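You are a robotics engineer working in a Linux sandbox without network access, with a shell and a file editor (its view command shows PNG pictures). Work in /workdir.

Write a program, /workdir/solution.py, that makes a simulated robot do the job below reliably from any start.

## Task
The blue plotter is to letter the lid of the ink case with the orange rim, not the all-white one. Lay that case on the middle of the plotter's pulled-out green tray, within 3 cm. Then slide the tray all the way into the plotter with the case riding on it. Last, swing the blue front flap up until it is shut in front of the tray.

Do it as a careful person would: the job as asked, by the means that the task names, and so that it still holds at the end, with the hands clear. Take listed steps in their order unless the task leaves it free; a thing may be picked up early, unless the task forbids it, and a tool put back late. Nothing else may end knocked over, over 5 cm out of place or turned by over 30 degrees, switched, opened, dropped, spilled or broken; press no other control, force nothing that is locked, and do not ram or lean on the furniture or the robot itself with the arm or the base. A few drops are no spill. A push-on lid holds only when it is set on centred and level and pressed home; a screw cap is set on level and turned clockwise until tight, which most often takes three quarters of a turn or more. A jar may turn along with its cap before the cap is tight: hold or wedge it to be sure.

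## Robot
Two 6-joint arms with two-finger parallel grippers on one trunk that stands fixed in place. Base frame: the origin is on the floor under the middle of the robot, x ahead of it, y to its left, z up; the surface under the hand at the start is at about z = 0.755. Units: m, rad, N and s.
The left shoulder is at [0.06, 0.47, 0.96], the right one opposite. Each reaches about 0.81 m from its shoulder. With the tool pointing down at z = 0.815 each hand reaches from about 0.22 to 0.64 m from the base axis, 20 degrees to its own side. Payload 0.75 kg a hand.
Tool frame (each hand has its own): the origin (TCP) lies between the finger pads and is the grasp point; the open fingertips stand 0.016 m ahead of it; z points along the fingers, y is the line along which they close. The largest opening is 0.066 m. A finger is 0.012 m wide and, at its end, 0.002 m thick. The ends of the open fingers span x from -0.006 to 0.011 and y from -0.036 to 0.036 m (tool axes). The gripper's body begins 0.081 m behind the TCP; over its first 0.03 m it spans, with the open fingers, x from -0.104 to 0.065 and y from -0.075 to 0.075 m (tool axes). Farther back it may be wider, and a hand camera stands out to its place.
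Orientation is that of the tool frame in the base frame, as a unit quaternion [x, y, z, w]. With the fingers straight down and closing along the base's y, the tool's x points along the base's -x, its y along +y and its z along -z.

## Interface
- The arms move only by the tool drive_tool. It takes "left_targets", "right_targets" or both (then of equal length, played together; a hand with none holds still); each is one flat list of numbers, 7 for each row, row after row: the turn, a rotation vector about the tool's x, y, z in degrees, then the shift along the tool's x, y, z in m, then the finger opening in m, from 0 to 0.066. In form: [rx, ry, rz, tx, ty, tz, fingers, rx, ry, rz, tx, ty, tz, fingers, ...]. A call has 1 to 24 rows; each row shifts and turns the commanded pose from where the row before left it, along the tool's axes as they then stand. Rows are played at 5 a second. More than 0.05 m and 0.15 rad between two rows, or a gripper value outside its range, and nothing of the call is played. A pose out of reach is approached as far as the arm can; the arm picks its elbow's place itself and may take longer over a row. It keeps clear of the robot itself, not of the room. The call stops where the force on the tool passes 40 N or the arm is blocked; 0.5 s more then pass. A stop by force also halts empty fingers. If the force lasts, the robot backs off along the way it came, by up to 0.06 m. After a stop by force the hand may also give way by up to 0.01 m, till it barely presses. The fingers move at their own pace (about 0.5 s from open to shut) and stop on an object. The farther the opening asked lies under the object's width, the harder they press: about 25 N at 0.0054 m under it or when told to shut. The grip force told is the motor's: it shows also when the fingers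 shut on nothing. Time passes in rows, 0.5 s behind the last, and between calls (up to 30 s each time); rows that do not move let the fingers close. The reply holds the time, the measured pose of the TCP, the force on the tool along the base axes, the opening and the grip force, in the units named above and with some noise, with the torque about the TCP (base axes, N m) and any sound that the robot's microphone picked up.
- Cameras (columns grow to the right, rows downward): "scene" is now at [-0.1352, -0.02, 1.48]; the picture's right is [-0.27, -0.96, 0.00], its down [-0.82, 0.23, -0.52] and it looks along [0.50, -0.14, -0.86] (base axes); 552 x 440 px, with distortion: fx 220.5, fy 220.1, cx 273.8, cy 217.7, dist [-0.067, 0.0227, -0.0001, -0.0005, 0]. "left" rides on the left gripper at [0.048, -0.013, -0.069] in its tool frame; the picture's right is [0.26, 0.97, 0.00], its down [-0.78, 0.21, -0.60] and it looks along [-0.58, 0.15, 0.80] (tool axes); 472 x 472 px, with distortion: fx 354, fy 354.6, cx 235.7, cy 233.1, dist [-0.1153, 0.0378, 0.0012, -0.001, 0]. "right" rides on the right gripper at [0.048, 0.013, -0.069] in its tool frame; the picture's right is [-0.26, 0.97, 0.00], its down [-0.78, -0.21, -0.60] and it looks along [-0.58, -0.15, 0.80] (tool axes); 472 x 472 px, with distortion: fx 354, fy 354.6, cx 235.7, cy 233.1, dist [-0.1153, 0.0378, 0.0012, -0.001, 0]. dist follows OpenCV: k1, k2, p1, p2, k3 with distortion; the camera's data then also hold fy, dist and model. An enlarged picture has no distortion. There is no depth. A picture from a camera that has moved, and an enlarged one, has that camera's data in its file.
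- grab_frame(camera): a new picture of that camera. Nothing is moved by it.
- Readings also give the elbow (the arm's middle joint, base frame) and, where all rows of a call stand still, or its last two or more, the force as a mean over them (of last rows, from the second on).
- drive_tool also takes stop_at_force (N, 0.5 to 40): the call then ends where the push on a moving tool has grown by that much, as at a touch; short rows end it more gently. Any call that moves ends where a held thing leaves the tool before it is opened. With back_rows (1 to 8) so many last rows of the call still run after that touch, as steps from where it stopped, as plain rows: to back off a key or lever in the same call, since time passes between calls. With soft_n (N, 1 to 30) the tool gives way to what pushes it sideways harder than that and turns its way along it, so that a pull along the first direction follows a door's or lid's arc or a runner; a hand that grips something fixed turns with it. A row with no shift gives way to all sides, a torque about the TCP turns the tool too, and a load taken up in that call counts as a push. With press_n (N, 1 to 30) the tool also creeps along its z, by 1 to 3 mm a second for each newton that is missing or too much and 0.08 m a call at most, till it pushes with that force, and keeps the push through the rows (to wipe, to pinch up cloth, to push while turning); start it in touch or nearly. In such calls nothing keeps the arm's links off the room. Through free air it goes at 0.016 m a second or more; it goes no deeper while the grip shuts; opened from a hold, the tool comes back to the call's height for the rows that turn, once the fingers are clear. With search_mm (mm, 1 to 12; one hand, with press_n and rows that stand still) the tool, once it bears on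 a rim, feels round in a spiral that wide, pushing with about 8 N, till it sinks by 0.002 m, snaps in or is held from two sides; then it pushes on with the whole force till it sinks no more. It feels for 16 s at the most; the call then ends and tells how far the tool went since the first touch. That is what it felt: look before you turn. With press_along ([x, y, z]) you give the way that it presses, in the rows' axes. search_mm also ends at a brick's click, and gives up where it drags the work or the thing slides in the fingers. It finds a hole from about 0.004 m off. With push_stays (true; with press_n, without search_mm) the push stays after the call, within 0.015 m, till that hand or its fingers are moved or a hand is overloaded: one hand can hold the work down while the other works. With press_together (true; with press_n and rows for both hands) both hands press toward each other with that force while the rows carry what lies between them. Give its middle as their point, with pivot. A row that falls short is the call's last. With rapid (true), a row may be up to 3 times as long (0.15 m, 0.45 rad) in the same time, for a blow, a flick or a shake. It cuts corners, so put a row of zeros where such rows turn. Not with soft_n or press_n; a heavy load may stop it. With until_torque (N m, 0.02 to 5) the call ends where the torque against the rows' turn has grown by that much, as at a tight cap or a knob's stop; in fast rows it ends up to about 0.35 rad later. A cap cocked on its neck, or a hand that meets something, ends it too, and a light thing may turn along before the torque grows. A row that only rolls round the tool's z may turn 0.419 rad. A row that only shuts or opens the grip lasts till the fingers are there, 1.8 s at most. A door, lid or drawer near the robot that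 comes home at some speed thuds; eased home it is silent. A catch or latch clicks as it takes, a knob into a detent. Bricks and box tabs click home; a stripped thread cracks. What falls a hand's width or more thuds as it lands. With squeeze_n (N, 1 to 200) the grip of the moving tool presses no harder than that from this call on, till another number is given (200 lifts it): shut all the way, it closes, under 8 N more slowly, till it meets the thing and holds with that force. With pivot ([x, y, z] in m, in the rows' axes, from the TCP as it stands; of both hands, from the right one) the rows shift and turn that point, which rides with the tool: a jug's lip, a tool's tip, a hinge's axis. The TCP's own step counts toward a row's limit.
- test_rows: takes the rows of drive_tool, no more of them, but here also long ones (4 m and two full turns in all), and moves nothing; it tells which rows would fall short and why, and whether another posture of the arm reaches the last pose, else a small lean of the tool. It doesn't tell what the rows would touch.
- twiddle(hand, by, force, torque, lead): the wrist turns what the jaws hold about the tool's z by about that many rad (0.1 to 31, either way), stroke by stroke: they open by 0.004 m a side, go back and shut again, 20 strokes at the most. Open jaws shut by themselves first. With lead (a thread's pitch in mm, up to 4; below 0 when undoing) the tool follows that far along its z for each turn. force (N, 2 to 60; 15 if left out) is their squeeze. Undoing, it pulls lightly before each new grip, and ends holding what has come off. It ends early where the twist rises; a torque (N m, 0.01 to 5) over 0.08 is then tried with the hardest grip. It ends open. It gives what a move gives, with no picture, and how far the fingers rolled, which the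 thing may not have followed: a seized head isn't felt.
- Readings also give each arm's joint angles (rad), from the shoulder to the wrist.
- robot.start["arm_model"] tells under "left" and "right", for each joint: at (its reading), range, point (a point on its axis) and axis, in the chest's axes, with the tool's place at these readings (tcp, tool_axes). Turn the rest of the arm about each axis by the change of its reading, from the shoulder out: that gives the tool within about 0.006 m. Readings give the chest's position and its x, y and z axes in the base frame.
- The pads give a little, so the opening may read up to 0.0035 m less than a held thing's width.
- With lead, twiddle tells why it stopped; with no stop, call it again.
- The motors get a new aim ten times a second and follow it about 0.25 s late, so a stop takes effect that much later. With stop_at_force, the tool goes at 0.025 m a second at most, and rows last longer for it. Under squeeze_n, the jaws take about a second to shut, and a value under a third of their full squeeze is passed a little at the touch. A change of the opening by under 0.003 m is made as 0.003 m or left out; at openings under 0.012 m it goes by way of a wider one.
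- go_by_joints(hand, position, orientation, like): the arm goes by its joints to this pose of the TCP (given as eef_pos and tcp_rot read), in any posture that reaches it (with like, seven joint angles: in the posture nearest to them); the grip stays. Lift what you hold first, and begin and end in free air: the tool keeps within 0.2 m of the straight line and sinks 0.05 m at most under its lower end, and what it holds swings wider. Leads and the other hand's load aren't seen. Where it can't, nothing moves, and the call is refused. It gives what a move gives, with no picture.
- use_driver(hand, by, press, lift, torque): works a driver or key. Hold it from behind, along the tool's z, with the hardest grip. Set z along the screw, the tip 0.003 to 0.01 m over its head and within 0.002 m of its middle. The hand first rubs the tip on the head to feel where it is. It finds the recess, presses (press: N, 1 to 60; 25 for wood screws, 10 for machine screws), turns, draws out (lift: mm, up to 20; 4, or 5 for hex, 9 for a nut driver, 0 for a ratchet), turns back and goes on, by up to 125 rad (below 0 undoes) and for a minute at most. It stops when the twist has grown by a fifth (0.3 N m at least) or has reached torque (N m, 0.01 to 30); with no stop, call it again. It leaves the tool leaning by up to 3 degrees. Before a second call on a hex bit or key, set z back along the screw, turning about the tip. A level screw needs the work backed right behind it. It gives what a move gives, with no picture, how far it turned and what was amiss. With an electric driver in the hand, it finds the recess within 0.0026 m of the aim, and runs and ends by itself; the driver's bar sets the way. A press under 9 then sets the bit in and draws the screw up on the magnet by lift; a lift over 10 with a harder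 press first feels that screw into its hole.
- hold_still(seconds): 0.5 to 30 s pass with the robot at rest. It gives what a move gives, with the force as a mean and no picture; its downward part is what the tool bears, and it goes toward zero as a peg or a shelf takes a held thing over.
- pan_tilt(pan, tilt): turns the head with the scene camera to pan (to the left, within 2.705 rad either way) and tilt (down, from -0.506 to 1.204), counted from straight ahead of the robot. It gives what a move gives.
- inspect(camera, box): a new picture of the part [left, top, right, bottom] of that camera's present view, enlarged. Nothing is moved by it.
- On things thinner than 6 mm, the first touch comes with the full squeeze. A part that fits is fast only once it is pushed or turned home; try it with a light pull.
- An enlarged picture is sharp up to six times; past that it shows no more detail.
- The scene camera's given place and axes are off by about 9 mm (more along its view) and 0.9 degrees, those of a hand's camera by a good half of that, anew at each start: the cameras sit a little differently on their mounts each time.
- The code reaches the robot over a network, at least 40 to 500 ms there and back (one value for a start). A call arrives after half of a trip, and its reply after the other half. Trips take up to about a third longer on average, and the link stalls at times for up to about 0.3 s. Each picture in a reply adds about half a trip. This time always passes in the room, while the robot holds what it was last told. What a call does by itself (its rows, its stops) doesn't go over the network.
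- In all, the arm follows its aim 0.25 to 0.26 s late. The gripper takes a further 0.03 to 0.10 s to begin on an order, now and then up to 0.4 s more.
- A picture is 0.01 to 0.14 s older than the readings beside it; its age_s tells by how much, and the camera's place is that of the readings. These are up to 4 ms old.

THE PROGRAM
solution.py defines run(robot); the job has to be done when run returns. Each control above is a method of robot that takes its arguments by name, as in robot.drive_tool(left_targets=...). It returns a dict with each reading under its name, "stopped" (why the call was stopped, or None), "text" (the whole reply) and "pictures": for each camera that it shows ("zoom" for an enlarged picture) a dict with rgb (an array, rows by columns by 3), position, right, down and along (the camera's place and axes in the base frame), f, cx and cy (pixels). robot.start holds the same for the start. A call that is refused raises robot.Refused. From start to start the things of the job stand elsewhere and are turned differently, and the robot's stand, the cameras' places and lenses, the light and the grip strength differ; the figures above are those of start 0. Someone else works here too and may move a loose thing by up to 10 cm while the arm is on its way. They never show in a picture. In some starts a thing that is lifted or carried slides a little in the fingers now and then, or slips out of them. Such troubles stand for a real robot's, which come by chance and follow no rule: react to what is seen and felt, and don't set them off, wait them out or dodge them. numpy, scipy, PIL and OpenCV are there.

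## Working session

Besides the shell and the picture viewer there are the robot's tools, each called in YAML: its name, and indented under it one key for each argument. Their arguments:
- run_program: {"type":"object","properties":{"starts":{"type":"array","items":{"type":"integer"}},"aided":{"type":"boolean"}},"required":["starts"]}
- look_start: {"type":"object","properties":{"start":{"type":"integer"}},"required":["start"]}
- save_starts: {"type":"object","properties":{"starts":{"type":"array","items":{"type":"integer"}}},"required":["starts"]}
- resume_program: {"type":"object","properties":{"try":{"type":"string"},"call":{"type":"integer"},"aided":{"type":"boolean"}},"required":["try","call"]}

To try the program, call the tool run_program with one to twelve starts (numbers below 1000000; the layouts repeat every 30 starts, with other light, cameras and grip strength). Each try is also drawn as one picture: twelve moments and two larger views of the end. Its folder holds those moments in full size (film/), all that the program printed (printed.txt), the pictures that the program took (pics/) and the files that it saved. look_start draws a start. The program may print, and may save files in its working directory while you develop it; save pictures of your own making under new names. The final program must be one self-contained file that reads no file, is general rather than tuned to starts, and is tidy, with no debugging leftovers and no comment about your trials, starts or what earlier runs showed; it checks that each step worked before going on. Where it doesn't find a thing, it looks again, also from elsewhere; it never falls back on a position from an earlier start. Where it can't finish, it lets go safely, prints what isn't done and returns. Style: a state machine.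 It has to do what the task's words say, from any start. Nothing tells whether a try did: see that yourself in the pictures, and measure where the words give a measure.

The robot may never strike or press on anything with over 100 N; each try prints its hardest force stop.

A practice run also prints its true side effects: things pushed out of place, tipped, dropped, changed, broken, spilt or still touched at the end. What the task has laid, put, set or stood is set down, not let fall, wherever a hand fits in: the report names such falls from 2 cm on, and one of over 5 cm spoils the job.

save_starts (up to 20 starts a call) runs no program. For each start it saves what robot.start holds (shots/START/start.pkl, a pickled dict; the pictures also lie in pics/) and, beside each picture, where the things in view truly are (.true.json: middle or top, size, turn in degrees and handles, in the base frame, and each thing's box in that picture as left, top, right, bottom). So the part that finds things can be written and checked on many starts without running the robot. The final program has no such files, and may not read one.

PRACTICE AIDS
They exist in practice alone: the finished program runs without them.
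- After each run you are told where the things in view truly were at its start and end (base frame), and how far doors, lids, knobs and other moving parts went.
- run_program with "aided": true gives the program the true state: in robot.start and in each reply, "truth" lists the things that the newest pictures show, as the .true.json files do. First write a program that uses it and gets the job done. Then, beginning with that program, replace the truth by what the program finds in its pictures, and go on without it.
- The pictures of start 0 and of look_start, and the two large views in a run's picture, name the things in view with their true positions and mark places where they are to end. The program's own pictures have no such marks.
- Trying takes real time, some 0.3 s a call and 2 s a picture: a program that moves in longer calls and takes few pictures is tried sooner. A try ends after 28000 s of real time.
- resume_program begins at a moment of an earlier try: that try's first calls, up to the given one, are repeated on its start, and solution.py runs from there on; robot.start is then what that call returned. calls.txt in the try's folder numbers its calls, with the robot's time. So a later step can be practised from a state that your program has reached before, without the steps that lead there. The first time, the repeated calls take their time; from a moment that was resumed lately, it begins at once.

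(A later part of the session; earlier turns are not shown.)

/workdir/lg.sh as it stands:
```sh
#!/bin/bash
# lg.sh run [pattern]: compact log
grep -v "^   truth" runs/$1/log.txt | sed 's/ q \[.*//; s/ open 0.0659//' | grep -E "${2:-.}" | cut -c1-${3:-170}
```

```bash
cd /workdir && cat src/d_plan.py
```

```text
# ---------------------------------------------------------------- planning

# The tool's poses in the first two are given in the frame of the case.
Transfer = namedtuple("Transfer", "cost arm lookout grasp hold goal")
Drag = namedtuple("Drag", "cost arm lookout stroke")
Stance = namedtuple("Stance", "arm push_leans flap_lean flap_y")

# From the grasp: where the hand looks from afar, where it looks from near, and the grasp itself.
APPROACH = np.array([shift(0.025, 0, -0.085), shift(0, 0, -0.03), np.eye(4)])
TILTS = np.arange(-5, 41, 7.5) * DEG
DRAG_OPENING = 0.03


def resting_joints(arm, eye):
    """Joints that keep the arm off the work and out of the sight from the eye (base frame)."""
    room, hand = arm.room, arm.hand
    bearing, radius, height = combinations(np.arange(-90, 136, 15) * DEG * SIDE[hand],
                                           (0.18, 0.3, 0.42), (1.0, 1.1))
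    readings = (shift(*shoulder(hand)[:2], 0) @ turn("z", bearing) @ shift(radius, 0, height)
                @ leaning(0, 0))
    joints = solve_joints(hand, readings)
    tools = arm.true_pose(readings)
    known = ((box_distance(place(readings)[:, :2], *np.array(room.PLATFORM)[:, :2]) < 0.17)
             | (box_distance(place(tools)[:, :2], (TABLE_FRONT, TABLE_RIGHT), (0, TABLE_LEFT)) < 0.1))
    roomy = room.clearance(hand, joints, tools, OPEN) > 0.02

    tray = combinations((-0.07, 0, 0.05), (-0.12, -0.04, 0.04, 0.12), [TRAY_Z]).T
    table = combinations((-0.2, -0.1), (-0.2, 0.1, 0.17, 0.24, 0.31), [TABLE_Z]).T
    sights = transform(room.plotter, np.vstack([tray, table])) - eye
    sights /= np.linalg.norm(sights, axis=1)[:, None]
    centres, radii = arm.outline(joints)
    off_sight = np.linalg.norm(np.cross((centres - eye)[:, :, None], sights), axis=-1) - radii[:, None]
    hiding = np.clip(1 - off_sight.min(1) / 0.04, 0, 1).mean(1)
    to_other = np.linalg.norm(centres - shoulder(arm.other.hand), axis=-1).min(1)
    cost = (6 * hiding + 2 * radius + 8 * np.maximum(0.85 - to_other, 0)
            + 0.1 * np.abs(joints - arm.joints)[:, 0])
    return joints[np.where(known & roomy, cost, np.inf).argmin()]


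def viewpoints(arms, target, count):
    """Up to count (arm, tool) pairs, each from another side, whose hand camera sees the target."""
    bearing, tilt = combinations(np.arange(-75, 76, 15) * DEG, np.array([-10, 0, 10, 20]) * DEG)
    options = []
    for rank, arm in enumerate(arms):
        aim = transform(arm.camera, [[0, -0.035, 0.3]])[0]
        tools = shift(*target) @ leaning(bearing, tilt) @ shift(*-aim)
        costs = arm.strain(tools) + 0.2 * bearing ** 2 + 2 * tilt ** 2 + 0.8 * rank
        options += [option for option in zip(costs, bearing, tools, [arm] * len(tools))
                    if np.isfinite(option[0])]
    chosen = []
    for _, side, tool, arm in sorted(options, key=lambda option: option[0]):
        if all(abs(side - taken) > 25 * DEG for taken, _, _ in chosen):
            chosen.append((side, arm, tool))
    return [(arm, tool) for _, arm, tool in chosen[:count]]


def holding(yaw, tilt, roll=0.0):
    """The tool's pose in the frame of a case that it takes across its width."""
    hold = turn("z", yaw) @ turn("x", roll) @ leaning(0, tilt) @ shift(*-PINCH)
    lowest = transform(hold, fingertips(OPEN))[..., 2].min(-1)
    return shift(0, 0, 0.003 - CASE_SIZE[2] - lowest) @ hold


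def approach_strain(arm, grasps):
    return arm.path_strain(grasps[..., None, :, :] @ APPROACH)


def carrying_path(room, start, goal, spin):
    """Poses of the case from above start to above goal: low, but clear of all on the way."""
    distance = np.linalg.norm(place(goal - start)[:2])
    shares = np.linspace(0, 1, int(max(distance / 0.015, abs(spin) / 0.07)) + 2)
    points = place(start) + shares[:, None] * place(goal - start)
    needed = room.top_under(points, 0.055) + 0.014 + CASE_SIZE[2]
    needed[0] = max(needed[0], start[2, 3])
    heights = (needed - 0.7 * distance * np.abs(shares - shares[:, None])).max(1)
    return shift(points[:, 0], points[:, 1], heights) @ turn("z", heading(start) + spin * shares)


def best_carry(arm, start, goal, in_hand):
    """The cost and the tool's poses of a carry, turning the case the better way round."""
    spin = wrap(heading(goal) - heading(start))
    paths = [carrying_path(arm.room, start, goal, angle) @ inverse(in_hand)
             for angle in (spin, spin - np.copysign(2 * np.pi, spin)) if abs(angle) < 1.4 * np.pi]
    return min(((arm.path_strain(path, CASE_SIZE[1]), path) for path in paths), key=lambda way: way[0])


def best_transfer(arm, case, goals, goal_costs):
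    """The easiest way for this arm to take the case to one of the goals; None if there is none."""
    flip, level, roll, skew = combinations((0, np.pi), range(len(TILTS)), np.arange(-12, 13, 4) * DEG,
                                           np.array([-8, 0, 8]) * DEG)
    level = level.astype(int)
    grasps = holding(flip + skew, TILTS[level], roll)
    taking = (approach_strain(arm, case @ grasps) + (roll / 0.14) ** 2 + 0.5 * (skew / 0.14) ** 2
              + (TILTS[level] - 0.3) ** 2)
    putting = approach_strain(arm, goals[:, None] @ holding(0, TILTS)) + goal_costs[:, None]
    spin = wrap(heading(goals)[:, None] - heading(case) - flip)
    costs = taking + putting[:, level] + 0.1 * np.abs(spin)
    best, tried = None, set()
    for index in np.argsort(costs, axis=None)[:2000]:
        i, j = np.unravel_index(index, costs.shape)
        if not np.isfinite(costs[i, j]) or len(tried) > 60 or (best and costs[i, j] >= best.cost):
            break
        if (i, flip[j], level[j]) not in tried:
            tried.add((i, flip[j], level[j]))
            hold, goal = holding(flip[j], TILTS[level[j]]), goals[i] @ turn("z", -flip[j])
            lifted = case @ grasps[j] @ inverse(hold)
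            cost = costs[i, j] + 0.3 * best_carry(arm, drawn_in(arm, lifted), goal, inverse(hold))[0]
            if np.isfinite(cost) and (best is None or cost < best.cost):
                best = Transfer(cost, arm, grasps[j] @ APPROACH[0], grasps[j], hold, goal)
    return best


def drawn_in(arm, case):
    """The pose of a tilted case drawn toward the arm's shoulder, so that it can be held level."""
    toward = transform(inverse(arm.room.plotter), [shoulder(arm.hand)])[0] - place(case)
    way = toward[:2] / np.linalg.norm(toward[:2])
    return shift(*way * HAND_LENGTH * np.sin(slope(case)), 0) @ levelled(case, case[2, 3])


def plan_transfer(arms, case):
    """How the case gets onto the tray: at once, or first to a place that the other arm reaches."""
    yaws = np.arange(0, 360, 15) * DEG
    x, yaw = combinations((0.0, -0.006), yaws)
    on_tray = shift(x, 0, TRAY_Z + CASE_SIZE[2]) @ turn("z", yaw)
    tray_costs = 30 * np.abs(x)
    plans = [best_transfer(arm, case, on_tray, tray_costs + 0.3 * rank) for rank, arm in enumerate(arms)]
    if min([plan.cost for plan in plans if plan], default=np.inf) > 3:
        x, y, yaw = combinations((-0.185, -0.15), np.arange(-0.1, 0.26, 0.035), yaws)
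        on_table = shift(x, y, TABLE_Z + CASE_SIZE[2]) @ turn("z", yaw)
        free = arms[0].room.top_under(place(on_table), 0.06) == TABLE_Z
        onward = np.inf
        for arm in arms:
            putting = approach_strain(arm, on_tray[:, None] @ holding(0, TILTS)).min(0)
            taking = approach_strain(arm, on_table[:, None] @ holding(0, TILTS))
            either_end = (taking + putting).min(1).reshape(-1, 2, len(yaws) // 2).min(1, keepdims=True)
            onward = np.minimum(onward, either_end.repeat(2, 1).ravel())
        usable = free & np.isfinite(onward)
        if usable.any():
            plans += [best_transfer(arm, case, on_table[usable], onward[usable] + 3) for arm in arms]
    return min(filter(None, plans), key=lambda plan: plan.cost, default=None)


def plan_drag(arms, case):
    """How two fingertips on its lid draw the case over the table to where a hand can take it."""
    way, length = combinations(np.arange(0, 360, 15) * DEG, np.arange(0.04, 0.161, 0.02))
    moves = shift(length * np.cos(way), length * np.sin(way), 0)
    passing = case @ shift(*np.moveaxis(place(moves)[:, None] * np.linspace(0.3, 1, 5)[:, None], -1, 0))
    corners = transform(passing, box_corners(*CASE_SIZE[:2] / 2, [0.0]))
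    free = ((arms[0].room.top_under(corners, 0.01) < case[2, 3] - CASE_SIZE[2] + 0.008)
            & (corners[..., 0] > TABLE_FRONT + 0.005) & (corners[..., 0] < 0.04)).all((1, 2))
    grasps = (case @ moves)[:, None] @ holding(*combinations((0, np.pi), TILTS[2:]))
    onward = 2 * np.min([approach_strain(arm, grasps).min(1) for arm in arms], 0) + 3 * length
    onward = np.where(free, onward, np.inf)
    best_moves = np.argsort(onward)[:12]

    bearing, tilt = combinations(np.arange(0, 360, 15) * DEG, np.arange(5, 46, 8) * DEG)
    touches = leaning(bearing, tilt) @ shift(*-LOWER_TIP)
    strokes = np.stack([np.stack([shift(0, 0, 0.02) @ touches, touches, move @ touches,
                                  shift(0, 0, 0.03) @ move @ touches], 1) for move in moves[best_moves]])
    lookouts = touches @ APPROACH[0]
    plans = []
    for arm in arms:
        costs = (arm.path_strain(case @ strokes, DRAG_OPENING) + arm.strain(case @ lookouts)
                 + onward[best_moves, None] + tilt ** 2 + 3.5)
        i, j = np.unravel_index(costs.argmin(), costs.shape)
        if np.isfinite(costs[i, j]):
            plans.append(Drag(costs[i, j], arm, lookouts[j], strokes[i, j]))
    return min(plans, key=lambda plan: plan.cost, default=None)


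def plan_next_move(arms, case):
    transfer = plan_transfer(arms, case)
    if transfer and transfer.cost < 3.5:
        return transfer
    return min(filter(None, (transfer, plan_drag(arms, case))), key=lambda plan: plan.cost, default=None)


def tip_at(lean, x, y, z):
    """The tool's pose with the leading corner of its shut fingertips at this place."""
    return shift(x, y, z) @ lean @ shift(*-UPPER_TIP)


def on_flap(lean, y, radius, rise):
    """The tool's pose with its tip at radius from the flap's hinge, by rise above the level."""
    return tip_at(lean, HINGE_X - radius * np.cos(rise), y, HINGE_Z + radius * np.sin(rise))


def plan_stance(arms):
    """The arm that pushes the tray and lifts the flap, and how it leans its hand for each."""
    bearings = np.arange(-50, 51, 5) * DEG
    stances = []
    for rank, arm in enumerate(arms):
        bearing, swing, tilt = combinations(bearings, np.array([-12, 0, 12]) * DEG,
                                            np.array([35, 42, 49, 54]) * DEG)
        shares = np.linspace(0, 1, 7)
        push_leans = leaning(bearing[:, None] + swing[:, None] * shares, tilt[:, None])
        stations = HANDLE_X - 0.03 + (TRAY_TRAVEL + 0.03) * shares
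        pushing = (arm.path_strain(tip_at(push_leans, stations, 0, HANDLE_Z), 0.0)
                   + bearing ** 2 + 4 * swing ** 2 + 2 * (tilt - 49 * DEG) ** 2)
        bearing, tilt, y = combinations(bearings, np.array([44, 49]) * DEG,
                                        (-0.14, -0.11, -0.08, 0.08, 0.11, 0.14))
        flap_leans = leaning(bearing, tilt)
        arc = on_flap(flap_leans[:, None], y[:, None], np.array([0.125, 0.08, 0.08, 0.075, 0.075]),
                      np.array([-3, -5, 30, 60, 93]) * DEG)
        lifting = (arm.path_strain(arc, 0.0) + 1.5 * bearing ** 2 + 40 * (tilt - 49 * DEG) ** 2
                   + np.abs(y))
        i, j = pushing.argmin(), lifting.argmin()
        stances.append((pushing[i] + lifting[j] + 0.5 * rank,
                        Stance(arm, push_leans[i, [0, -1]], flap_leans[j], y[j])))
    cost, stance = min(stances, key=lambda option: option[0])
    return stance if np.isfinite(cost) else None
```

```bash
cd /workdir && cat src/c_vision.py
```

```text
# ---------------------------------------------------------------- pictures

class View:
    """A picture with its camera's lens and pose."""

    def __init__(self, picture, frame=np.eye(4)):
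        self.rgb = np.asarray(picture["rgb"], np.float32)
        self.size = np.array(self.rgb.shape[1::-1])
        self.focal = np.array([picture["f"], picture.get("fy", picture["f"])], float)
        self.centre = np.array([picture["cx"], picture["cy"]], float)
        self.dist = np.array(picture.get("dist", np.zeros(5)), float)
        axes = np.array([picture["right"], picture["down"], picture["along"]], float).T
        self.pose = frame @ make_pose(picture["position"], Rotation.from_matrix(axes).as_matrix())

    def pixels(self, local):
        """The pixels of points given in the camera's own frame."""
        depth = np.maximum(local[..., 2], 1e-3)
        x, y = np.clip(local[..., 0] / depth, -3, 3), np.clip(local[..., 1] / depth, -3, 3)
        k1, k2, p1, p2, k3 = self.dist
        r2 = x * x + y * y
        scale = 1 + r2 * (k1 + r2 * (k2 + r2 * k3))
        bent = np.stack([x * scale + 2 * p1 * x * y + p2 * (r2 + 2 * x * x),
                         y * scale + 2 * p2 * x * y + p1 * (r2 + 2 * y * y)], -1)
        return bent * self.focal + self.centre

    def project(self, points):
        return self.pixels(transform(inverse(self.pose), points))

    def rays(self, pixels):
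        """Undistorted image coordinates (x / z, y / z) of pixels."""
        flat = ((np.asarray(pixels, float) - self.centre) / self.focal).reshape(-1, 1, 2)
        return cv2.undistortPoints(flat, np.eye(3), self.dist)[:, 0]

    def on_plane(self, pixels, height):
        rays = self.rays(pixels)
        ways = np.c_[rays, np.ones(len(rays))] @ self.pose[:3, :3].T
        return place(self.pose) + ways * ((height - self.pose[2, 3]) / np.minimum(ways[:, 2:], -1e-3))

    def shows(self, pixels, border=0):
        return ((pixels >= border) & (pixels <= self.size - 1 - border)).all(-1)


def sample(image, pixels):
    if image.ndim == 3:
        return np.stack([sample(image[..., k], pixels) for k in range(3)], -1)
    return map_coordinates(image, [pixels[..., 1], pixels[..., 0]], order=1, mode="nearest")


def blur(image, sigma):
    return cv2.GaussianBlur(image, (0, 0), sigma)


def colour_masks(view):
    """Which pixels have the tray's green, the plotter's blue and the colour of wood."""
    red, green, blue = np.moveaxis(blur(view.rgb, 0.8), -1, 0)
    greenness = (green - np.maximum(red, blue)) / (green + 20)
    clear = (greenness > 0.06) & (green > 60)
    level = max(0.5 * np.percentile(greenness[clear], 70), 0.04) if clear.any() else 1
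    return ((greenness > level) & (green > 45),
            (blue > 1.25 * red + 8) & (blue > 1.1 * green + 5),
            (red > 1.12 * green) & (green > 1.2 * blue) & (red > 60))


def outlines(mask, least_area):
    found = cv2.findContours(mask.astype(np.uint8), cv2.RETR_CCOMP, cv2.CHAIN_APPROX_NONE)
    if not found[0]:
        return []
    return [outline[:, 0] for outline, links in zip(found[0], found[1][0])
            if links[3] < 0 and cv2.contourArea(outline) >= least_area]


def box_corners(half_x, half_y, heights):
    return np.array([[x * half_x, y * half_y, z] for z in heights
                     for x, y in ((-1, -1), (1, -1), (1, 1), (-1, 1))])


# ---------------------------------------------------------------- seeing the fingers

def finger_outline(side, opening):
    """The edge of a finger as its camera sees it: along one flank, round the tip and back."""
    points = np.array([LOWER_TIP + [0.0054, 0.0143, -0.03], LOWER_TIP, UPPER_TIP,
                       UPPER_TIP + [-0.0123, 0.003, -0.04]])
    points[:, 1] = side * (points[:, 1] + opening / 2)
    return points


def locate_camera(views, mount):
    """How far a hand's camera sits from its stated place, by the open fingers' dark outline."""
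    view = views[0]
    points, normals = [], []
    for side in (-1, 1):
        edge = finger_outline(side, OPEN)
        seen = view.pixels(transform(inverse(mount), edge))
        for k, shares in enumerate((np.linspace(0.45, 0.97, 10), np.linspace(0.1, 0.9, 6),
                                    np.linspace(0.03, 0.7, 10))):
            way = (seen[k + 1] - seen[k]) / np.linalg.norm(seen[k + 1] - seen[k])
            points += [edge[k] + share * (edge[k + 1] - edge[k]) for share in shares]
            normals += [side * np.array([-way[1], way[0]])] * len(shares)
    points, normals = np.array(points), np.array(normals)
    light = np.mean([np.clip(each.rgb.max(-1), 30, 140) for each in views], 0) / 110

    def contrast(error, image, width):
        seen = view.pixels(transform(inverse(mount), points - error[..., None, :]))
        return sample(image, seen + width * normals) - sample(image, seen - width * normals)

    grid = combinations(*[np.arange(-0.016, 0.0161, 0.002)] * 3).T
    error = grid[contrast(grid, blur(light, 4), 6).mean(-1).argmax()]
    for sigma in (3, 1.2):
        image = blur(light, sigma)
        simplex = error + np.vstack([np.zeros(3), 0.001 * np.eye(3)])
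        error = minimize(lambda trial: -contrast(trial, image, 1.5 * sigma).mean(), error,
                         method="Nelder-Mead",
                         options={"initial_simplex": simplex, "xatol": 5e-5, "fatol": 1e-4}).x
    return error


def finger_mask(view, camera, opening):
    mask = np.zeros(view.rgb.shape[:2], np.uint8)
    for side in (-1, 1):
        edge = finger_outline(side, opening)
        seen = view.pixels(transform(inverse(camera), [edge[1] + 0.4 * (edge[0] - edge[1]), edge[1],
                                                       edge[2], edge[2] + 0.4 * (edge[3] - edge[2])]))
        seen[0] += 12 * (seen[0] - seen[1])
        seen[3] += 12 * (seen[3] - seen[2])
        cv2.fillConvexPoly(mask, cv2.convexHull(seen.astype(np.int32)), 1)
    return cv2.dilate(mask, np.ones((15, 15), np.uint8)) > 0


# ---------------------------------------------------------------- seeing the plotter

def spot_plotter(view):
    """The plotter's rough pose in the base frame, by its pattern of colours; None if not seen."""
    masks = colour_masks(view)
    colours = np.select(masks, [1, 2, 3], 0)
    parts = ((1, 2.0, np.linspace(-0.06, 0.06, 5), np.linspace(-0.108, 0.108, 8), [TRAY_Z]),
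             (2, 1.0, (-0.025, 0.0, 0.025), (-0.18, -0.145, 0.145, 0.18), [0.777]),
             (2, 1.0, [0.065], np.linspace(-0.23, 0.23, 12), [0.882]),
             (2, 1.0, [0.13], np.linspace(-0.23, 0.23, 12), [0.923]),
             (3, 1.0, (-0.12, -0.19), np.linspace(-0.23, 0.23, 8), [TABLE_Z]))
    model = np.vstack([combinations(xs, ys, zs, [colour], [weight]).T
                       for colour, weight, xs, ys, zs in parts])

    def best_near(centre, reach, spin, steps):
        x, y, yaw = combinations(*[c + np.linspace(-r, r, n) for c, r, n
                                   in zip(centre, (reach, reach, spin), steps)])
        pixels = view.project(transform(shift(x, y, 0) @ turn("z", yaw), model[:, :3]))
        index = np.clip(np.round(pixels).astype(int), 0, view.size - 1)
        seen = np.where(view.shows(pixels), colours[index[..., 1], index[..., 0]], 0)
        match = seen == model[:, 3]
        score = np.where(match, 1, np.where(seen == 0, -0.1, -1)) @ model[:, 4] / model[:, 4].sum()
        enough = [match[:, model[:, 3] == colour].mean(1) > 0.12 for colour in (1, 2)]
        score = np.where(enough[0] & enough[1], score, -1)
        k = score.argmax()
        return score[k], (x[k], y[k], yaw[k])

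    found = []
    for outline in sorted(outlines(masks[0], 25), key=len)[-10:]:
        middle = view.on_plane(outline.mean(0), TRAY_Z)[0]
        if np.hypot(*middle[:2]) < 1.4:
            _, rough = best_near((*middle[:2], 0), 0.1, np.pi, (9, 9, 49))
            found.append(best_near(rough, 0.025, 10 * DEG, (9, 9, 11)))
    if not found or max(found)[0] < 0.22:
        return None
    x, y, yaw = max(found)[1]
    return shift(x, y, 0) @ turn("z", yaw)


def fit_tray(view, pivot, spread, hidden=None):
    """The move of the camera about pivot that lays the pulled-out tray on its green patch.

    spread is the likely size of the three shifts and the three turns. Gives None if the patch
    does not have the tray's outline.
    """
    corners = box_corners(*TRAY_HALF, (TRAY_Z, TRAY_Z - TRAY_THICK))
    tray_area = cv2.contourArea(cv2.convexHull(view.project(corners).astype(np.float32)))
    patches = [outline for outline in outlines(colour_masks(view)[0], max(0.02 * tray_area, 30))
               if np.abs(view.on_plane(outline.mean(0), TRAY_Z)[0, :2]).max() < 0.25]
    if not patches:
        return None
    pixels = np.vstack(patches)
    pixels = pixels[view.shows(pixels, 3)]
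    if hidden is not None:
        pixels = pixels[~hidden[pixels[:, 1], pixels[:, 0]]]
    if len(pixels) < 80:
        return None
    rays = view.rays(pixels[::max(len(pixels) // 300, 1)])

    def correction(x):
        return shift(*pivot) @ twist(x * spread) @ inverse(shift(*pivot))

    def misses(x):
        local = transform(inverse(correction(x) @ view.pose), corners)
        flat = local[:, :2] / np.maximum(local[:, 2:], 0.01)
        hull = flat[cv2.convexHull(flat.astype(np.float32), returnPoints=False)[:, 0]]
        edges = np.roll(hull, -1, 0) - hull
        normals = edges[:, ::-1] * (1, -1) / np.linalg.norm(edges, axis=1)[:, None]
        return ((rays[:, None] - hull) * normals).sum(-1).max(1) * view.focal[0] + 0.8

    def residuals(x, width):
        miss = misses(x) / width
        return np.r_[np.sign(miss) * np.sqrt(np.log1p(miss ** 2)) * 0.5, x]

    x = np.zeros(6)
    for width in (25, 8, 3, 1):
        x = least_squares(residuals, x, args=(width,), max_nfev=30).x
    miss = misses(x)
    on_edge = rays[np.abs(miss) < 2.5] * view.focal[0]
    if len(on_edge) < 0.5 * len(rays) or (miss > 5).mean() > 0.1 or np.abs(x).max() > 4:
        return None
    if cv2.contourArea(cv2.convexHull(on_edge.astype(np.float32))) < 0.4 * tray_area:
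        return None
    return correction(x)


# ---------------------------------------------------------------- seeing the cases

def sharpen_quad(view, quad):
    """The corners of a pale patch, from straight lines fitted to its sides."""
    lines = []
    for start, end in zip(quad, np.roll(quad, -1, 0)):
        length = np.linalg.norm(end - start)
        normal = (end - start)[::-1] * (1, -1) / length
        normal *= np.sign(normal @ (start - quad.mean(0)))
        depths = np.linspace(-1, 1, 25) * np.clip(0.1 * normal @ (start - quad.mean(0)), 2.5, 5)
        points = start + np.linspace(0.12, 0.88, 20)[:, None] * (end - start)
        profile = sample(view.rgb[..., 2], points[:, None] + depths[:, None] * normal)
        middle = (profile.max(1) + profile.min(1))[:, None] / 2
        inside = np.clip(0.5 + (profile - middle) / (0.3 * np.ptp(profile, axis=1)[:, None] + 1), 0, 1)
        edge = points + (depths[0] + (inside.sum(1) - 0.5) * (depths[1] - depths[0]))[:, None] * normal
        rays = view.rays(edge) * view.focal[0]
        dx, dy, x, y = cv2.fitLine(rays.astype(np.float32), cv2.DIST_L1, 0, 0.001, 0.001).ravel()
        lines.append([dy, -dx, (dx * y - dy * x) / view.focal[0]])
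    corners = np.cross(np.roll(lines, 1, 0), lines)
    if np.abs(corners[:, 2]).min() < 0.1:
        return None
    return view.pixels(corners / corners[:, 2:])


def pale_quads(view):
    """The corners of all pale four-sided patches that lie wholly in the picture."""
    blue = blur(view.rgb[..., 2], 0.7)
    for level in range(60, 250, 18):
        for outline in outlines(blue > level, 120):
            hull = cv2.convexHull(outline)
            if not view.shows(outline, 1).all() or cv2.contourArea(outline) < 0.75 * cv2.contourArea(hull):
                continue
            for share in (0.015, 0.03, 0.05):
                quad = cv2.approxPolyDP(hull, share * cv2.arcLength(hull, True), True)
                if len(quad) == 4 and cv2.contourArea(quad) > 0.8 * cv2.contourArea(hull):
                    quad = sharpen_quad(view, quad[:, 0].astype(float))
                    if quad is not None:
                        yield quad
                    break


def fit_rectangle(view, quad, size, height, spread):
    """How badly a nearly level rectangle fits these corners, and its pose."""
    rays = view.rays(quad)
    if cv2.contourArea(rays.astype(np.float32), oriented=True) > 0:
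        rays = rays[::-1]
    corners = box_corners(*size / 2, [0.0])
    fits = []
    for first in (0, 1):
        seen = np.roll(rays, first, 0)
        _, turns, shifts, _ = cv2.solvePnPGeneric(corners, seen, np.eye(3), None, flags=cv2.SOLVEPNP_IPPE)
        for rotation, position in zip(turns, shifts):
            start = view.pose @ twist(np.r_[position.ravel(), rotation.ravel()])
            if not np.isfinite(start).all() or slope(start) > 70 * DEG:
                continue
            level = height(start)

            def residuals(x):
                pose = start @ twist(x)
                local = transform(inverse(view.pose) @ pose, corners)
                miss = (local[:, :2] / local[:, 2:] - seen).ravel() * view.focal[0]
                return np.r_[miss / 0.7, (pose[2, 3] - level) / spread[0], pose[2, :2] / spread[1]]

            fit = least_squares(residuals, np.zeros(6), x_scale=[0.003] * 3 + [0.05] * 3, max_nfev=20)
            fits.append((np.linalg.norm(fit.fun), start @ twist(fit.x)))
    return min(fits, key=lambda fit: fit[0]) if fits else (np.inf, None)


def rim_colour(view, case):
    """The colour round a label as shares of the label's own white."""
    def ring(half_x, half_y):
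        corners = box_corners(half_x, half_y, [0.0])
        points = np.linspace(corners, np.roll(corners, -1, 0), 12)[2:-2].reshape(-1, 3)
        return sample(view.rgb, view.project(transform(case, points)))

    white = np.percentile(ring(*LABEL_SIZE / 2 - 0.004), 70, axis=0)
    return np.median(ring(*(LABEL_SIZE + CASE_SIZE[:2]) / 4), axis=0) / np.maximum(white, 1)


def find_orange_case(view, lid_height, spread):
    """The pose of the case whose pale label has an orange rim; None if it is not seen.

    lid_height(pose) tells how high a lid is likely to lie at that place, and spread how far
    its height and its slope may depart from that.
    """
    found = []
    for quad in pale_quads(view):
        miss, case = fit_rectangle(view, quad, LABEL_SIZE, lid_height, spread)
        if miss < 5:
            red, green, blue = rim_colour(view, case)
            if red > 0.68 and red - green > 0.2 and red - blue > 0.4:
                found.append((miss, case))
    return min(found, key=lambda fit: fit[0])[1] if found else None


def find_white_case(view):
    """The pose of an all-white lid on the credenza; None if it is not seen."""
    found = []
    for quad in pale_quads(view):
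        miss, case = fit_rectangle(view, quad, CASE_SIZE[:2], lambda pose: TABLE_Z + CASE_SIZE[2],
                                   (0.01, 0.05))
        if miss < 10 and slope(case) < 10 * DEG:
            red, _, blue = rim_colour(view, case)
            if blue > 0.7 * red > 0.45:
                found.append((miss, case))
    return min(found, key=lambda fit: fit[0])[1] if found else None
```

```bash
cd /workdir && ls runs | tail -12; ./lg.sh 010_start26 | sed -n '/== push_tray/,$p' | cut -c1-150 | head -110
```

```text
004_start0
005_start0
006_start0
007_start0
008_start0
009_start13
009_start2
009_start24
009_start5
010_start19
010_start24
010_start26
== push_tray  (call 49, t 74.2)
  #50 t77.3 r follow n8 free tool (-0.1328 -0.0041 0.8389) err [-0.6  1.1  0.2] F [-12.6 -23.3   4.2] open 0.0000
== feel_table  (call 50, t 77.3)
  #51 t78.9 r follow n4 free tool (-0.1083 -0.0012 0.7933) err [0.7 0.2 1.1] F [-3.6 -5.6  5.1] open 0.0000
  #52 t80.2 r follow n3 cont tool (-0.1080 0.0001 0.7849) err [1.1 1.5 6.7] F [-14.7 -22.4  10.6] open 0.0000
  #53 t81.2 r follow n1 cont tool (-0.1085 0.0010 0.7846) err [0.6 2.5 9.4] F [-3.5 -3.4 10.9] open 0.0000
  pressed: tip [-0.0983  0.0059  0.7746] F [-3.5 -3.4 10.9] clicked False
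  #53 correct by [  0.    0.  -12.5] mm [-0.  0.  0.] deg -> place_err [  8.9  12.7 -10.3] turn_err [-4.8  3.9  5.4] mount [ 4.1  0.5 -9.6] n4
  #54 t82.5 r follow n3 free tool (-0.1155 -0.0060 0.8009) err [ 1.7 -0.8 -2.8] F [14.5 23.2 -8.6] open 0.0000
  #55 t83.5 r follow n1 free tool (-0.1045 -0.0053 0.8022) err [ 0.7 -0.1 -1.5] F [13.1 25.3 -8.1] open 0.0000
  #56 t88.5 r follow n21 cont tool (0.0359 -0.0051 0.8024) err [-6.   0.1 -1.3] F [13.3 19.4 -8.9] open 0.0000
  #57 t89.5 r follow n1 cont tool (0.0359 -0.0045 0.8026) err [-8.9  0.7 -1.1] F [-2.5  4.  -6.6] open 0.0000
  #58 t90.4 r follow n1 cont tool (0.0361 -0.0012 0.8050) err [-11.8   4.    1.3] F [ 8.  16.5 -8.6] open 0.0000
  #59 t91.3 r follow n1 cont tool (0.0362 -0.0014 0.8050) err [-14.6   3.8   1.3] F [-4.7  4.6  2.5] open 0.0000
  pressed: tip [0.0472 0.0042 0.7963] F [-4.7  4.6  2.5] clicked False
  #60 t93.9 r follow n9 cont tool (-0.0814 -0.0069 0.8387) err [-0.2 -1.7  0. ] F [-12.1 -21.5   3.4] open 0.0000
  #62 correct by [11.8  0.   0. ] mm [ 0. -0. -0.] deg -> place_err [ 20.8  12.7 -10.3] turn_err [-4.8  3.9  5.4] mount [ 4.1  0.5 -9.6] n5
== shut_flap  (call 62, t 95.6)
  #63 t97.7 r follow n4 free tool (-0.0923 -0.1106 0.8187) err [-0.  -0.6  0. ] F [10.3 17.5 -8. ] open 0.0000
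== feel_table  (call 63, t 97.7)
  #64 t99.2 r follow n3 free tool (-0.0730 -0.1101 0.7951) err [ 0.4 -0.1  3.5] F [2.1 3.4 3.2] open 0.0000
  #65 t100.5 r follow n3 cont tool (-0.0725 -0.1124 0.7768) err [ 0.9 -2.4 -0.8] F [ -9.  -16.2   6.1] open 0.0000
  #66 t101.5 r follow n1 cont tool (-0.0728 -0.1116 0.7751) err [ 0.7 -1.6  0.5] F [-6.2 -9.6  5.8] open 0.0000
  #67 t102.4 r follow n1 cont tool (-0.0725 -0.1124 0.7715) err [ 0.9 -2.4 -0.1] F [ -7.8 -14.2   6.9] open 0.0000
  #68 t103.4 r follow n1 cont tool (-0.0725 -0.1122 0.7714) err [ 0.9 -2.2  2.8] F [ -9.7 -12.5   9.9] open 0.0000
  pressed: tip [-0.0601 -0.1122  0.7627] F [ -9.7 -12.5   9.9] clicked False
  #68 correct by [0.  0.  0.2] mm [-0.  0. -0.] deg -> place_err [ 20.8  12.7 -10.1] turn_err [-4.8  3.9  5.4] mount [ 4.1  0.5 -9.6] n5
  #69 t104.4 r follow n1 free tool (-0.0694 -0.1076 0.7774) err [-1.1  2.4  2.7] F [ 0.4  3.3 -6.8] open 0.0000
  #70 t105.5 r follow n1 free tool (-0.0679 -0.1102 0.7769) err [ 0.4 -0.2  2.2] F [0.4 0.3 2.8] open 0.0000
  #71 t106.5 r follow n1 free tool (-0.0675 -0.1116 0.7739) err [ 0.8 -1.6 -0.8] F [ -5.3 -11.4   4.8] open 0.0000
  #72 t107.4 r follow n1 free tool (-0.0679 -0.1119 0.7736) err [ 0.4 -1.9 -1.1] F [ 1.3  2.9 -6.9] open 0.0000
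  #73 t109.2 r follow n5 cont tool (-0.0452 -0.1090 0.7772) err [-0.9  1.   2.5] F [10.4 17.7 -8.9] open 0.0000
  #74 t112.8 r follow n14 cont tool (-0.0110 -0.1092 0.8459) err [-1.9  0.8  2.3] F [11.3 17.2 -6.8] open 0.0000
  #75 t114.2 r follow n3 cont tool (-0.0242 -0.1131 0.8334) err [-0.4 -3.1  0.2] F [ -6.2 -11.5   3.1] open 0.0000
  #76 t115.1 r follow n1 free tool (-0.0184 -0.1128 0.8322) err [-1.  -2.8 -0.5] F [-10.7 -13.4   4.5] open 0.0000
  #77 t116.1 r follow n1 free tool (-0.0172 -0.1109 0.8323) err [ 0.2 -0.9 -0.4] F [-6.3 -7.6  3. ] open 0.0000
  #78 t119.3 r follow n12 cont tool (0.0318 -0.1098 0.8577) err [-1.3  0.2  3.1] F [11.6 16.3 -5.5] open 0.0000
  #79 t120.2 r follow n1 cont tool (0.0351 -0.1096 0.8556) err [-1.   0.4  1. ] F [-11.5 -12.3   2.7] open 0.0000
  #80 t121.2 r follow n1 cont tool (0.0385 -0.1096 0.8551) err [-0.6  0.4  0.5] F [-8.1 -7.5  3.1] open 0.0000
  #81 t122.1 r follow n1 cont tool (0.0415 -0.1091 0.8546) err [-0.6  0.9 -0. ] F [-6.8 -8.1  2.9] open 0.0000
  #82 t123.1 r follow n1 cont tool (0.0443 -0.1077 0.8596) err [-0.8  2.3  5. ] F [ 9.6 12.8 -6.2] open 0.0000
  #83 t124.2 r follow n1 cont tool (0.0465 -0.1116 0.8547) err [-1.5 -1.6  0.1] F [1.5 2.4 4.9] open 0.0000
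  #84 t125.1 r follow n1 cont tool (0.0507 -0.1114 0.8549) err [-0.4 -1.4  0.3] F [-12.  -13.2   2.1] open 0.0000
  #85 t126.2 r follow n1 cont tool (0.0530 -0.1091 0.8537) err [-1.   0.9 -0.9] F [-11.5 -10.5   3. ] open 0.0000
  #86 t127.1 r follow n1 cont tool (0.0567 -0.1103 0.8538) err [-0.4 -0.3 -0.8] F [-8.6 -8.9  1.5] open 0.0000
  #87 t128.1 r follow n1 cont tool (0.0574 -0.1094 0.8540) err [-2.7  0.6 -0.6] F [-8.5 -3.3  3.2] open 0.0000
  #88 t129.0 r follow n1 cont tool (0.0573 -0.1081 0.8535) err [-5.8  1.9 -1.1] F [-2.   2.   1.8] open 0.0000
  #89 t130.0 r follow n1 cont tool (0.0574 -0.1075 0.8531) err [-8.7  2.5 -1.5] F [  3.4   8.9 -11.3] open 0.0000
  #90 t130.9 r follow n1 cont tool (0.0574 -0.1076 0.8531) err [-11.7   2.4  -1.5] F [  8.3  18.8 -11.1] open 0.0000
  #91 t131.9 r follow n1 cont tool (0.0575 -0.1076 0.8530) err [-14.6   2.4  -1.6] F [-1.3 11.1 -9.3] open 0.0000
  pressed: tip [ 0.0697 -0.1074  0.8442] F [-1.3 11.1 -9.3] clicked False
  #92 t134.5 r follow n9 cont tool (-0.0721 -0.1114 0.8590) err [ 0.2 -1.4  0.3] F [ -8.7 -17.2   2.8] open 0.0000
SHUT_FLAP: the flap did not click shut
== back_off  (call 92, t 134.5)
  #93 t136.2 r follow n5 cont tool (-0.1254 -0.1128 0.9052) err [-0.4 -1.2  0.4] F [ -7.  -19.5   0. ] open 0.0000
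== shut_flap  (call 93, t 136.2)
  #94 t137.8 r follow n4 free tool (-0.0920 -0.1103 0.8191) err [ 0.3 -0.3  0.4] F [0.7 3.9 4.1] open 0.0000
== feel_table  (call 94, t 137.8)
  #95 t139.1 r follow n3 free tool (-0.0725 -0.1100 0.7919) err [ 0.9 -0.   0.3] F [1.7 4.4 4.8] open 0.0000
  #96 t140.5 r follow n3 cont tool (-0.0722 -0.1100 0.7791) err [1.2 0.  1.5] F [ -7.2 -11.7   5.5] open 0.0000
  #97 t141.4 r follow n1 cont tool (-0.0730 -0.1095 0.7753) err [0.4 0.5 0.7] F [ -7.  -11.6   5.4] open 0.0000
  #98 t142.3 r follow n1 cont tool (-0.0733 -0.1097 0.7725) err [0.1 0.3 0.9] F [ -8.8 -17.5   5.5] open 0.0000
  #99 t143.3 r follow n1 cont tool (-0.0733 -0.1095 0.7716) err [0.1 0.5 3. ] F [ -8.8 -17.1   7.5] open 0.0000
  #100 t144.4 r follow n1 cont tool (-0.0734 -0.1096 0.7715) err [0.  0.4 5.9] F [ 1.6  7.1 11.3] open 0.0000
  pressed: tip [-0.061  -0.1096  0.7629] F [ 1.6  7.1 11.3] clicked False
  #100 correct by [0.  0.  0.1] mm [-0. -0.  0.] deg -> place_err [ 20.8  12.7 -10. ] turn_err [-4.8  3.9  5.4] mount [ 4.1  0.5 -9.6] n5
  #101 t145.3 r follow n1 free tool (-0.0699 -0.1097 0.7753) err [-1.6  0.3  0.6] F [ 9.2 17.1 -8.9] open 0.0000
  #102 t146.3 r follow n1 free tool (-0.0678 -0.1098 0.7784) err [0.5 0.2 3.7] F [ 5.   8.9 -7.1] open 0.0000
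  #103 t147.3 r follow n1 free tool (-0.0676 -0.1106 0.7755) err [ 0.7 -0.6  0.8] F [ -8.6 -16.7   5.5] open 0.0000
  #104 t149.1 r follow n5 cont tool (-0.0444 -0.1096 0.7780) err [-0.1  0.4  3.3] F [10.4 17.9 -8.8] open 0.0000
  #105 t152.7 r follow n14 cont tool (-0.0102 -0.1100 0.8464) err [-1.1  0.   2.8] F [10.8 16.2 -6.2] open 0.0000
  #106 t154.1 r follow n3 cont tool (-0.0236 -0.1113 0.8338) err [ 0.1 -1.3  0.6] F [-10.5 -15.6   3.8] open 0.0000
  #107 t155.1 r follow n1 free tool (-0.0178 -0.1110 0.8335) err [-0.5 -1.   0.8] F [ -9.1 -10.7   4.1] open 0.0000
  #108 t158.2 r follow n12 cont tool (0.0318 -0.1098 0.8587) err [-1.3  0.2  4. ] F [12.5 16.7 -5.9] open 0.0000
  #109 t159.2 r follow n1 cont tool (0.0354 -0.1107 0.8575) err [-0.6 -0.7  2.8] F [-11.2 -13.1   3.8] open 0.0000
  #110 t160.1 r follow n1 cont tool (0.0385 -0.1103 0.8562) err [-0.6 -0.3  1.5] F [-10.   -9.6   3.5] open 0.0000
  #111 t161.2 r follow n1 cont tool (0.0416 -0.1088 0.8579) err [-0.5  1.2  3.2] F [-11.5 -12.7   2.9] open 0.0000
  #112 t162.3 r follow n1 cont tool (0.0443 -0.1112 0.8536) err [-0.8 -1.2 -1.1] F [-0.2  0.9  2.9] open 0.0000
  #113 t163.3 r follow n1 cont tool (0.0475 -0.1109 0.8546) err [-0.6 -0.9 -0.1] F [-10.7 -12.1   2. ] open 0.0000
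  #114 t164.3 r follow n1 cont tool (0.0502 -0.1095 0.8555) err [-0.9  0.5  0.8] F [-9.2 -8.   2.7] open 0.0000
  #115 t165.2 r follow n1 cont tool (0.0542 -0.1102 0.8557) err [ 0.1 -0.2  1. ] F [-11.6 -11.5   2. ] open 0.0000
  #116 t166.2 r follow n1 cont tool (0.0566 -0.1115 0.8529) err [-0.5 -1.5 -1.8] F [4.  5.1 3.7] open 0.0000
  #117 t167.1 r follow n1 cont tool (0.0577 -0.1113 0.8530) err [-2.4 -1.3 -1.7] F [-11.   -9.3   1.9] open 0.0000
  #118 t168.2 r follow n1 cont tool (0.0581 -0.1100 0.8530) err [-5.   0.  -1.7] F [-15.4  -8.6   2.4] open 0.0000
  #119 t169.1 r follow n1 cont tool (0.0581 -0.1094 0.8528) err [-8.   0.6 -1.9] F [-15.1  -7.5   1.4] open 0.0000
  #120 t170.0 r follow n1 cont tool (0.0582 -0.1080 0.8524) err [-10.9   2.   -2.3] F [-9.6  2.2  2.3] open 0.0000
  #121 t171.0 r follow n1 cont tool (0.0583 -0.1076 0.8522) err [-13.7   2.4  -2.5] F [-8.5  3.4  1. ] open 0.0000
  pressed: tip [ 0.0705 -0.1074  0.8433] F [-8.5  3.4  1. ] clicked False
  #122 t173.6 r follow n9 cont tool (-0.0721 -0.1112 0.8586) err [ 0.2 -1.2 -0.1] F [ -9.2 -17.2   2. ] open 0.0000
SHUT_FLAP: the flap did not click shut
== back_off  (call 122, t 173.6)
  #123 t175.4 r follow n5 cont tool (-0.1255 -0.1124 0.9047) err [-0.5 -1.2  0.3] F [ -8.5 -20.8   0.4] open 0.0000
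== shut_flap  (call 123, t 175.4)
  #124 t176.9 r follow n4 free tool (-0.0908 -0.1107 0.8212) err [ 1.5 -0.7  2.5] F [0.5 2.  4.3] open 0.0000
== feel_table  (call 124, t 176.9)
  #125 t178.3 r follow n3 free tool (-0.0734 -0.1099 0.7925) err [0.  0.1 0.9] F [0.4 5.1 3.8] open 0.0000
  #126 t179.7 r follow n3 cont tool (-0.0725 -0.1104 0.7771) err [ 0.9 -0.4 -0.5] F [ -8.1 -14.3   6. ] open 0.0000
  #127 t180.7 r follow n1 cont tool (-0.0733 -0.1100 0.7750) err [0.1 0.  0.4] F [ -9.7 -16.    5.6] open 0.0000
  #128 t181.6 r follow n1 cont tool (-0.0743 -0.1092 0.7717) err [-0.9  0.8  0.1] F [-4.1 -6.8  7.1] open 0.0000
  #129 t182.6 r follow n1 cont tool (-0.0743 -0.1091 0.7717) err [-0.9  0.9  3.1] F [-3.  -2.8  7.2] open 0.0000
  pressed: tip [-0.062  -0.1091  0.763 ] F [-3.  -2.8  7.2] clicked False
  #129 correct by [ 0.   0.  -0.1] mm [-0. -0. -0.] deg -> place_err [ 20.8  12.7 -10.1] turn_err [-4.8  3.9  5.4] mount [ 4.1  0.5 -9.6] n5
  #130 t183.5 r follow n1 free tool (-0.0693 -0.1092 0.7768) err [-1.   0.8  2.1] F [10.  18.5 -9. ] open 0.0000
  #131 t184.5 r follow n1 free tool (-0.0681 -0.1111 0.7739) err [ 0.2 -1.1 -0.8] F [0.7 3.3 3.3] open 0.0000
  #132 t186.3 r follow n5 cont tool (-0.0454 -0.1091 0.7765) err [-1.1  0.9  1.8] F [10.5 18.2 -9.3] open 0.0000
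  #133 t189.9 r follow n14 cont tool (-0.0106 -0.1095 0.8455) err [-1.6  0.5  1.9] F [10.8 16.8 -5.6] open 0.0000
  #134 t191.3 r follow n3 cont tool (-0.0242 -0.1108 0.8327) err [-0.5 -0.8 -0.5] F [ -9.5 -15.4   3.6] open 0.0000
  #135 t192.3 r follow n1 free tool (-0.0192 -0.1097 0.8340) err [-1.9  0.3  1.3] F [11.  16.7 -6.3] open 0.0000
  #136 t195.4 r follow n12 cont tool (0.0321 -0.1092 0.8571) err [-1.   0.8  2.5] F [12.1 16.1 -5.8] open 0.0000
  #137 t196.4 r follow n1 cont tool (0.0363 -0.1110 0.8562) err [ 0.2 -1.   1.6] F [1.7 3.5 4.4] open 0.0000
```

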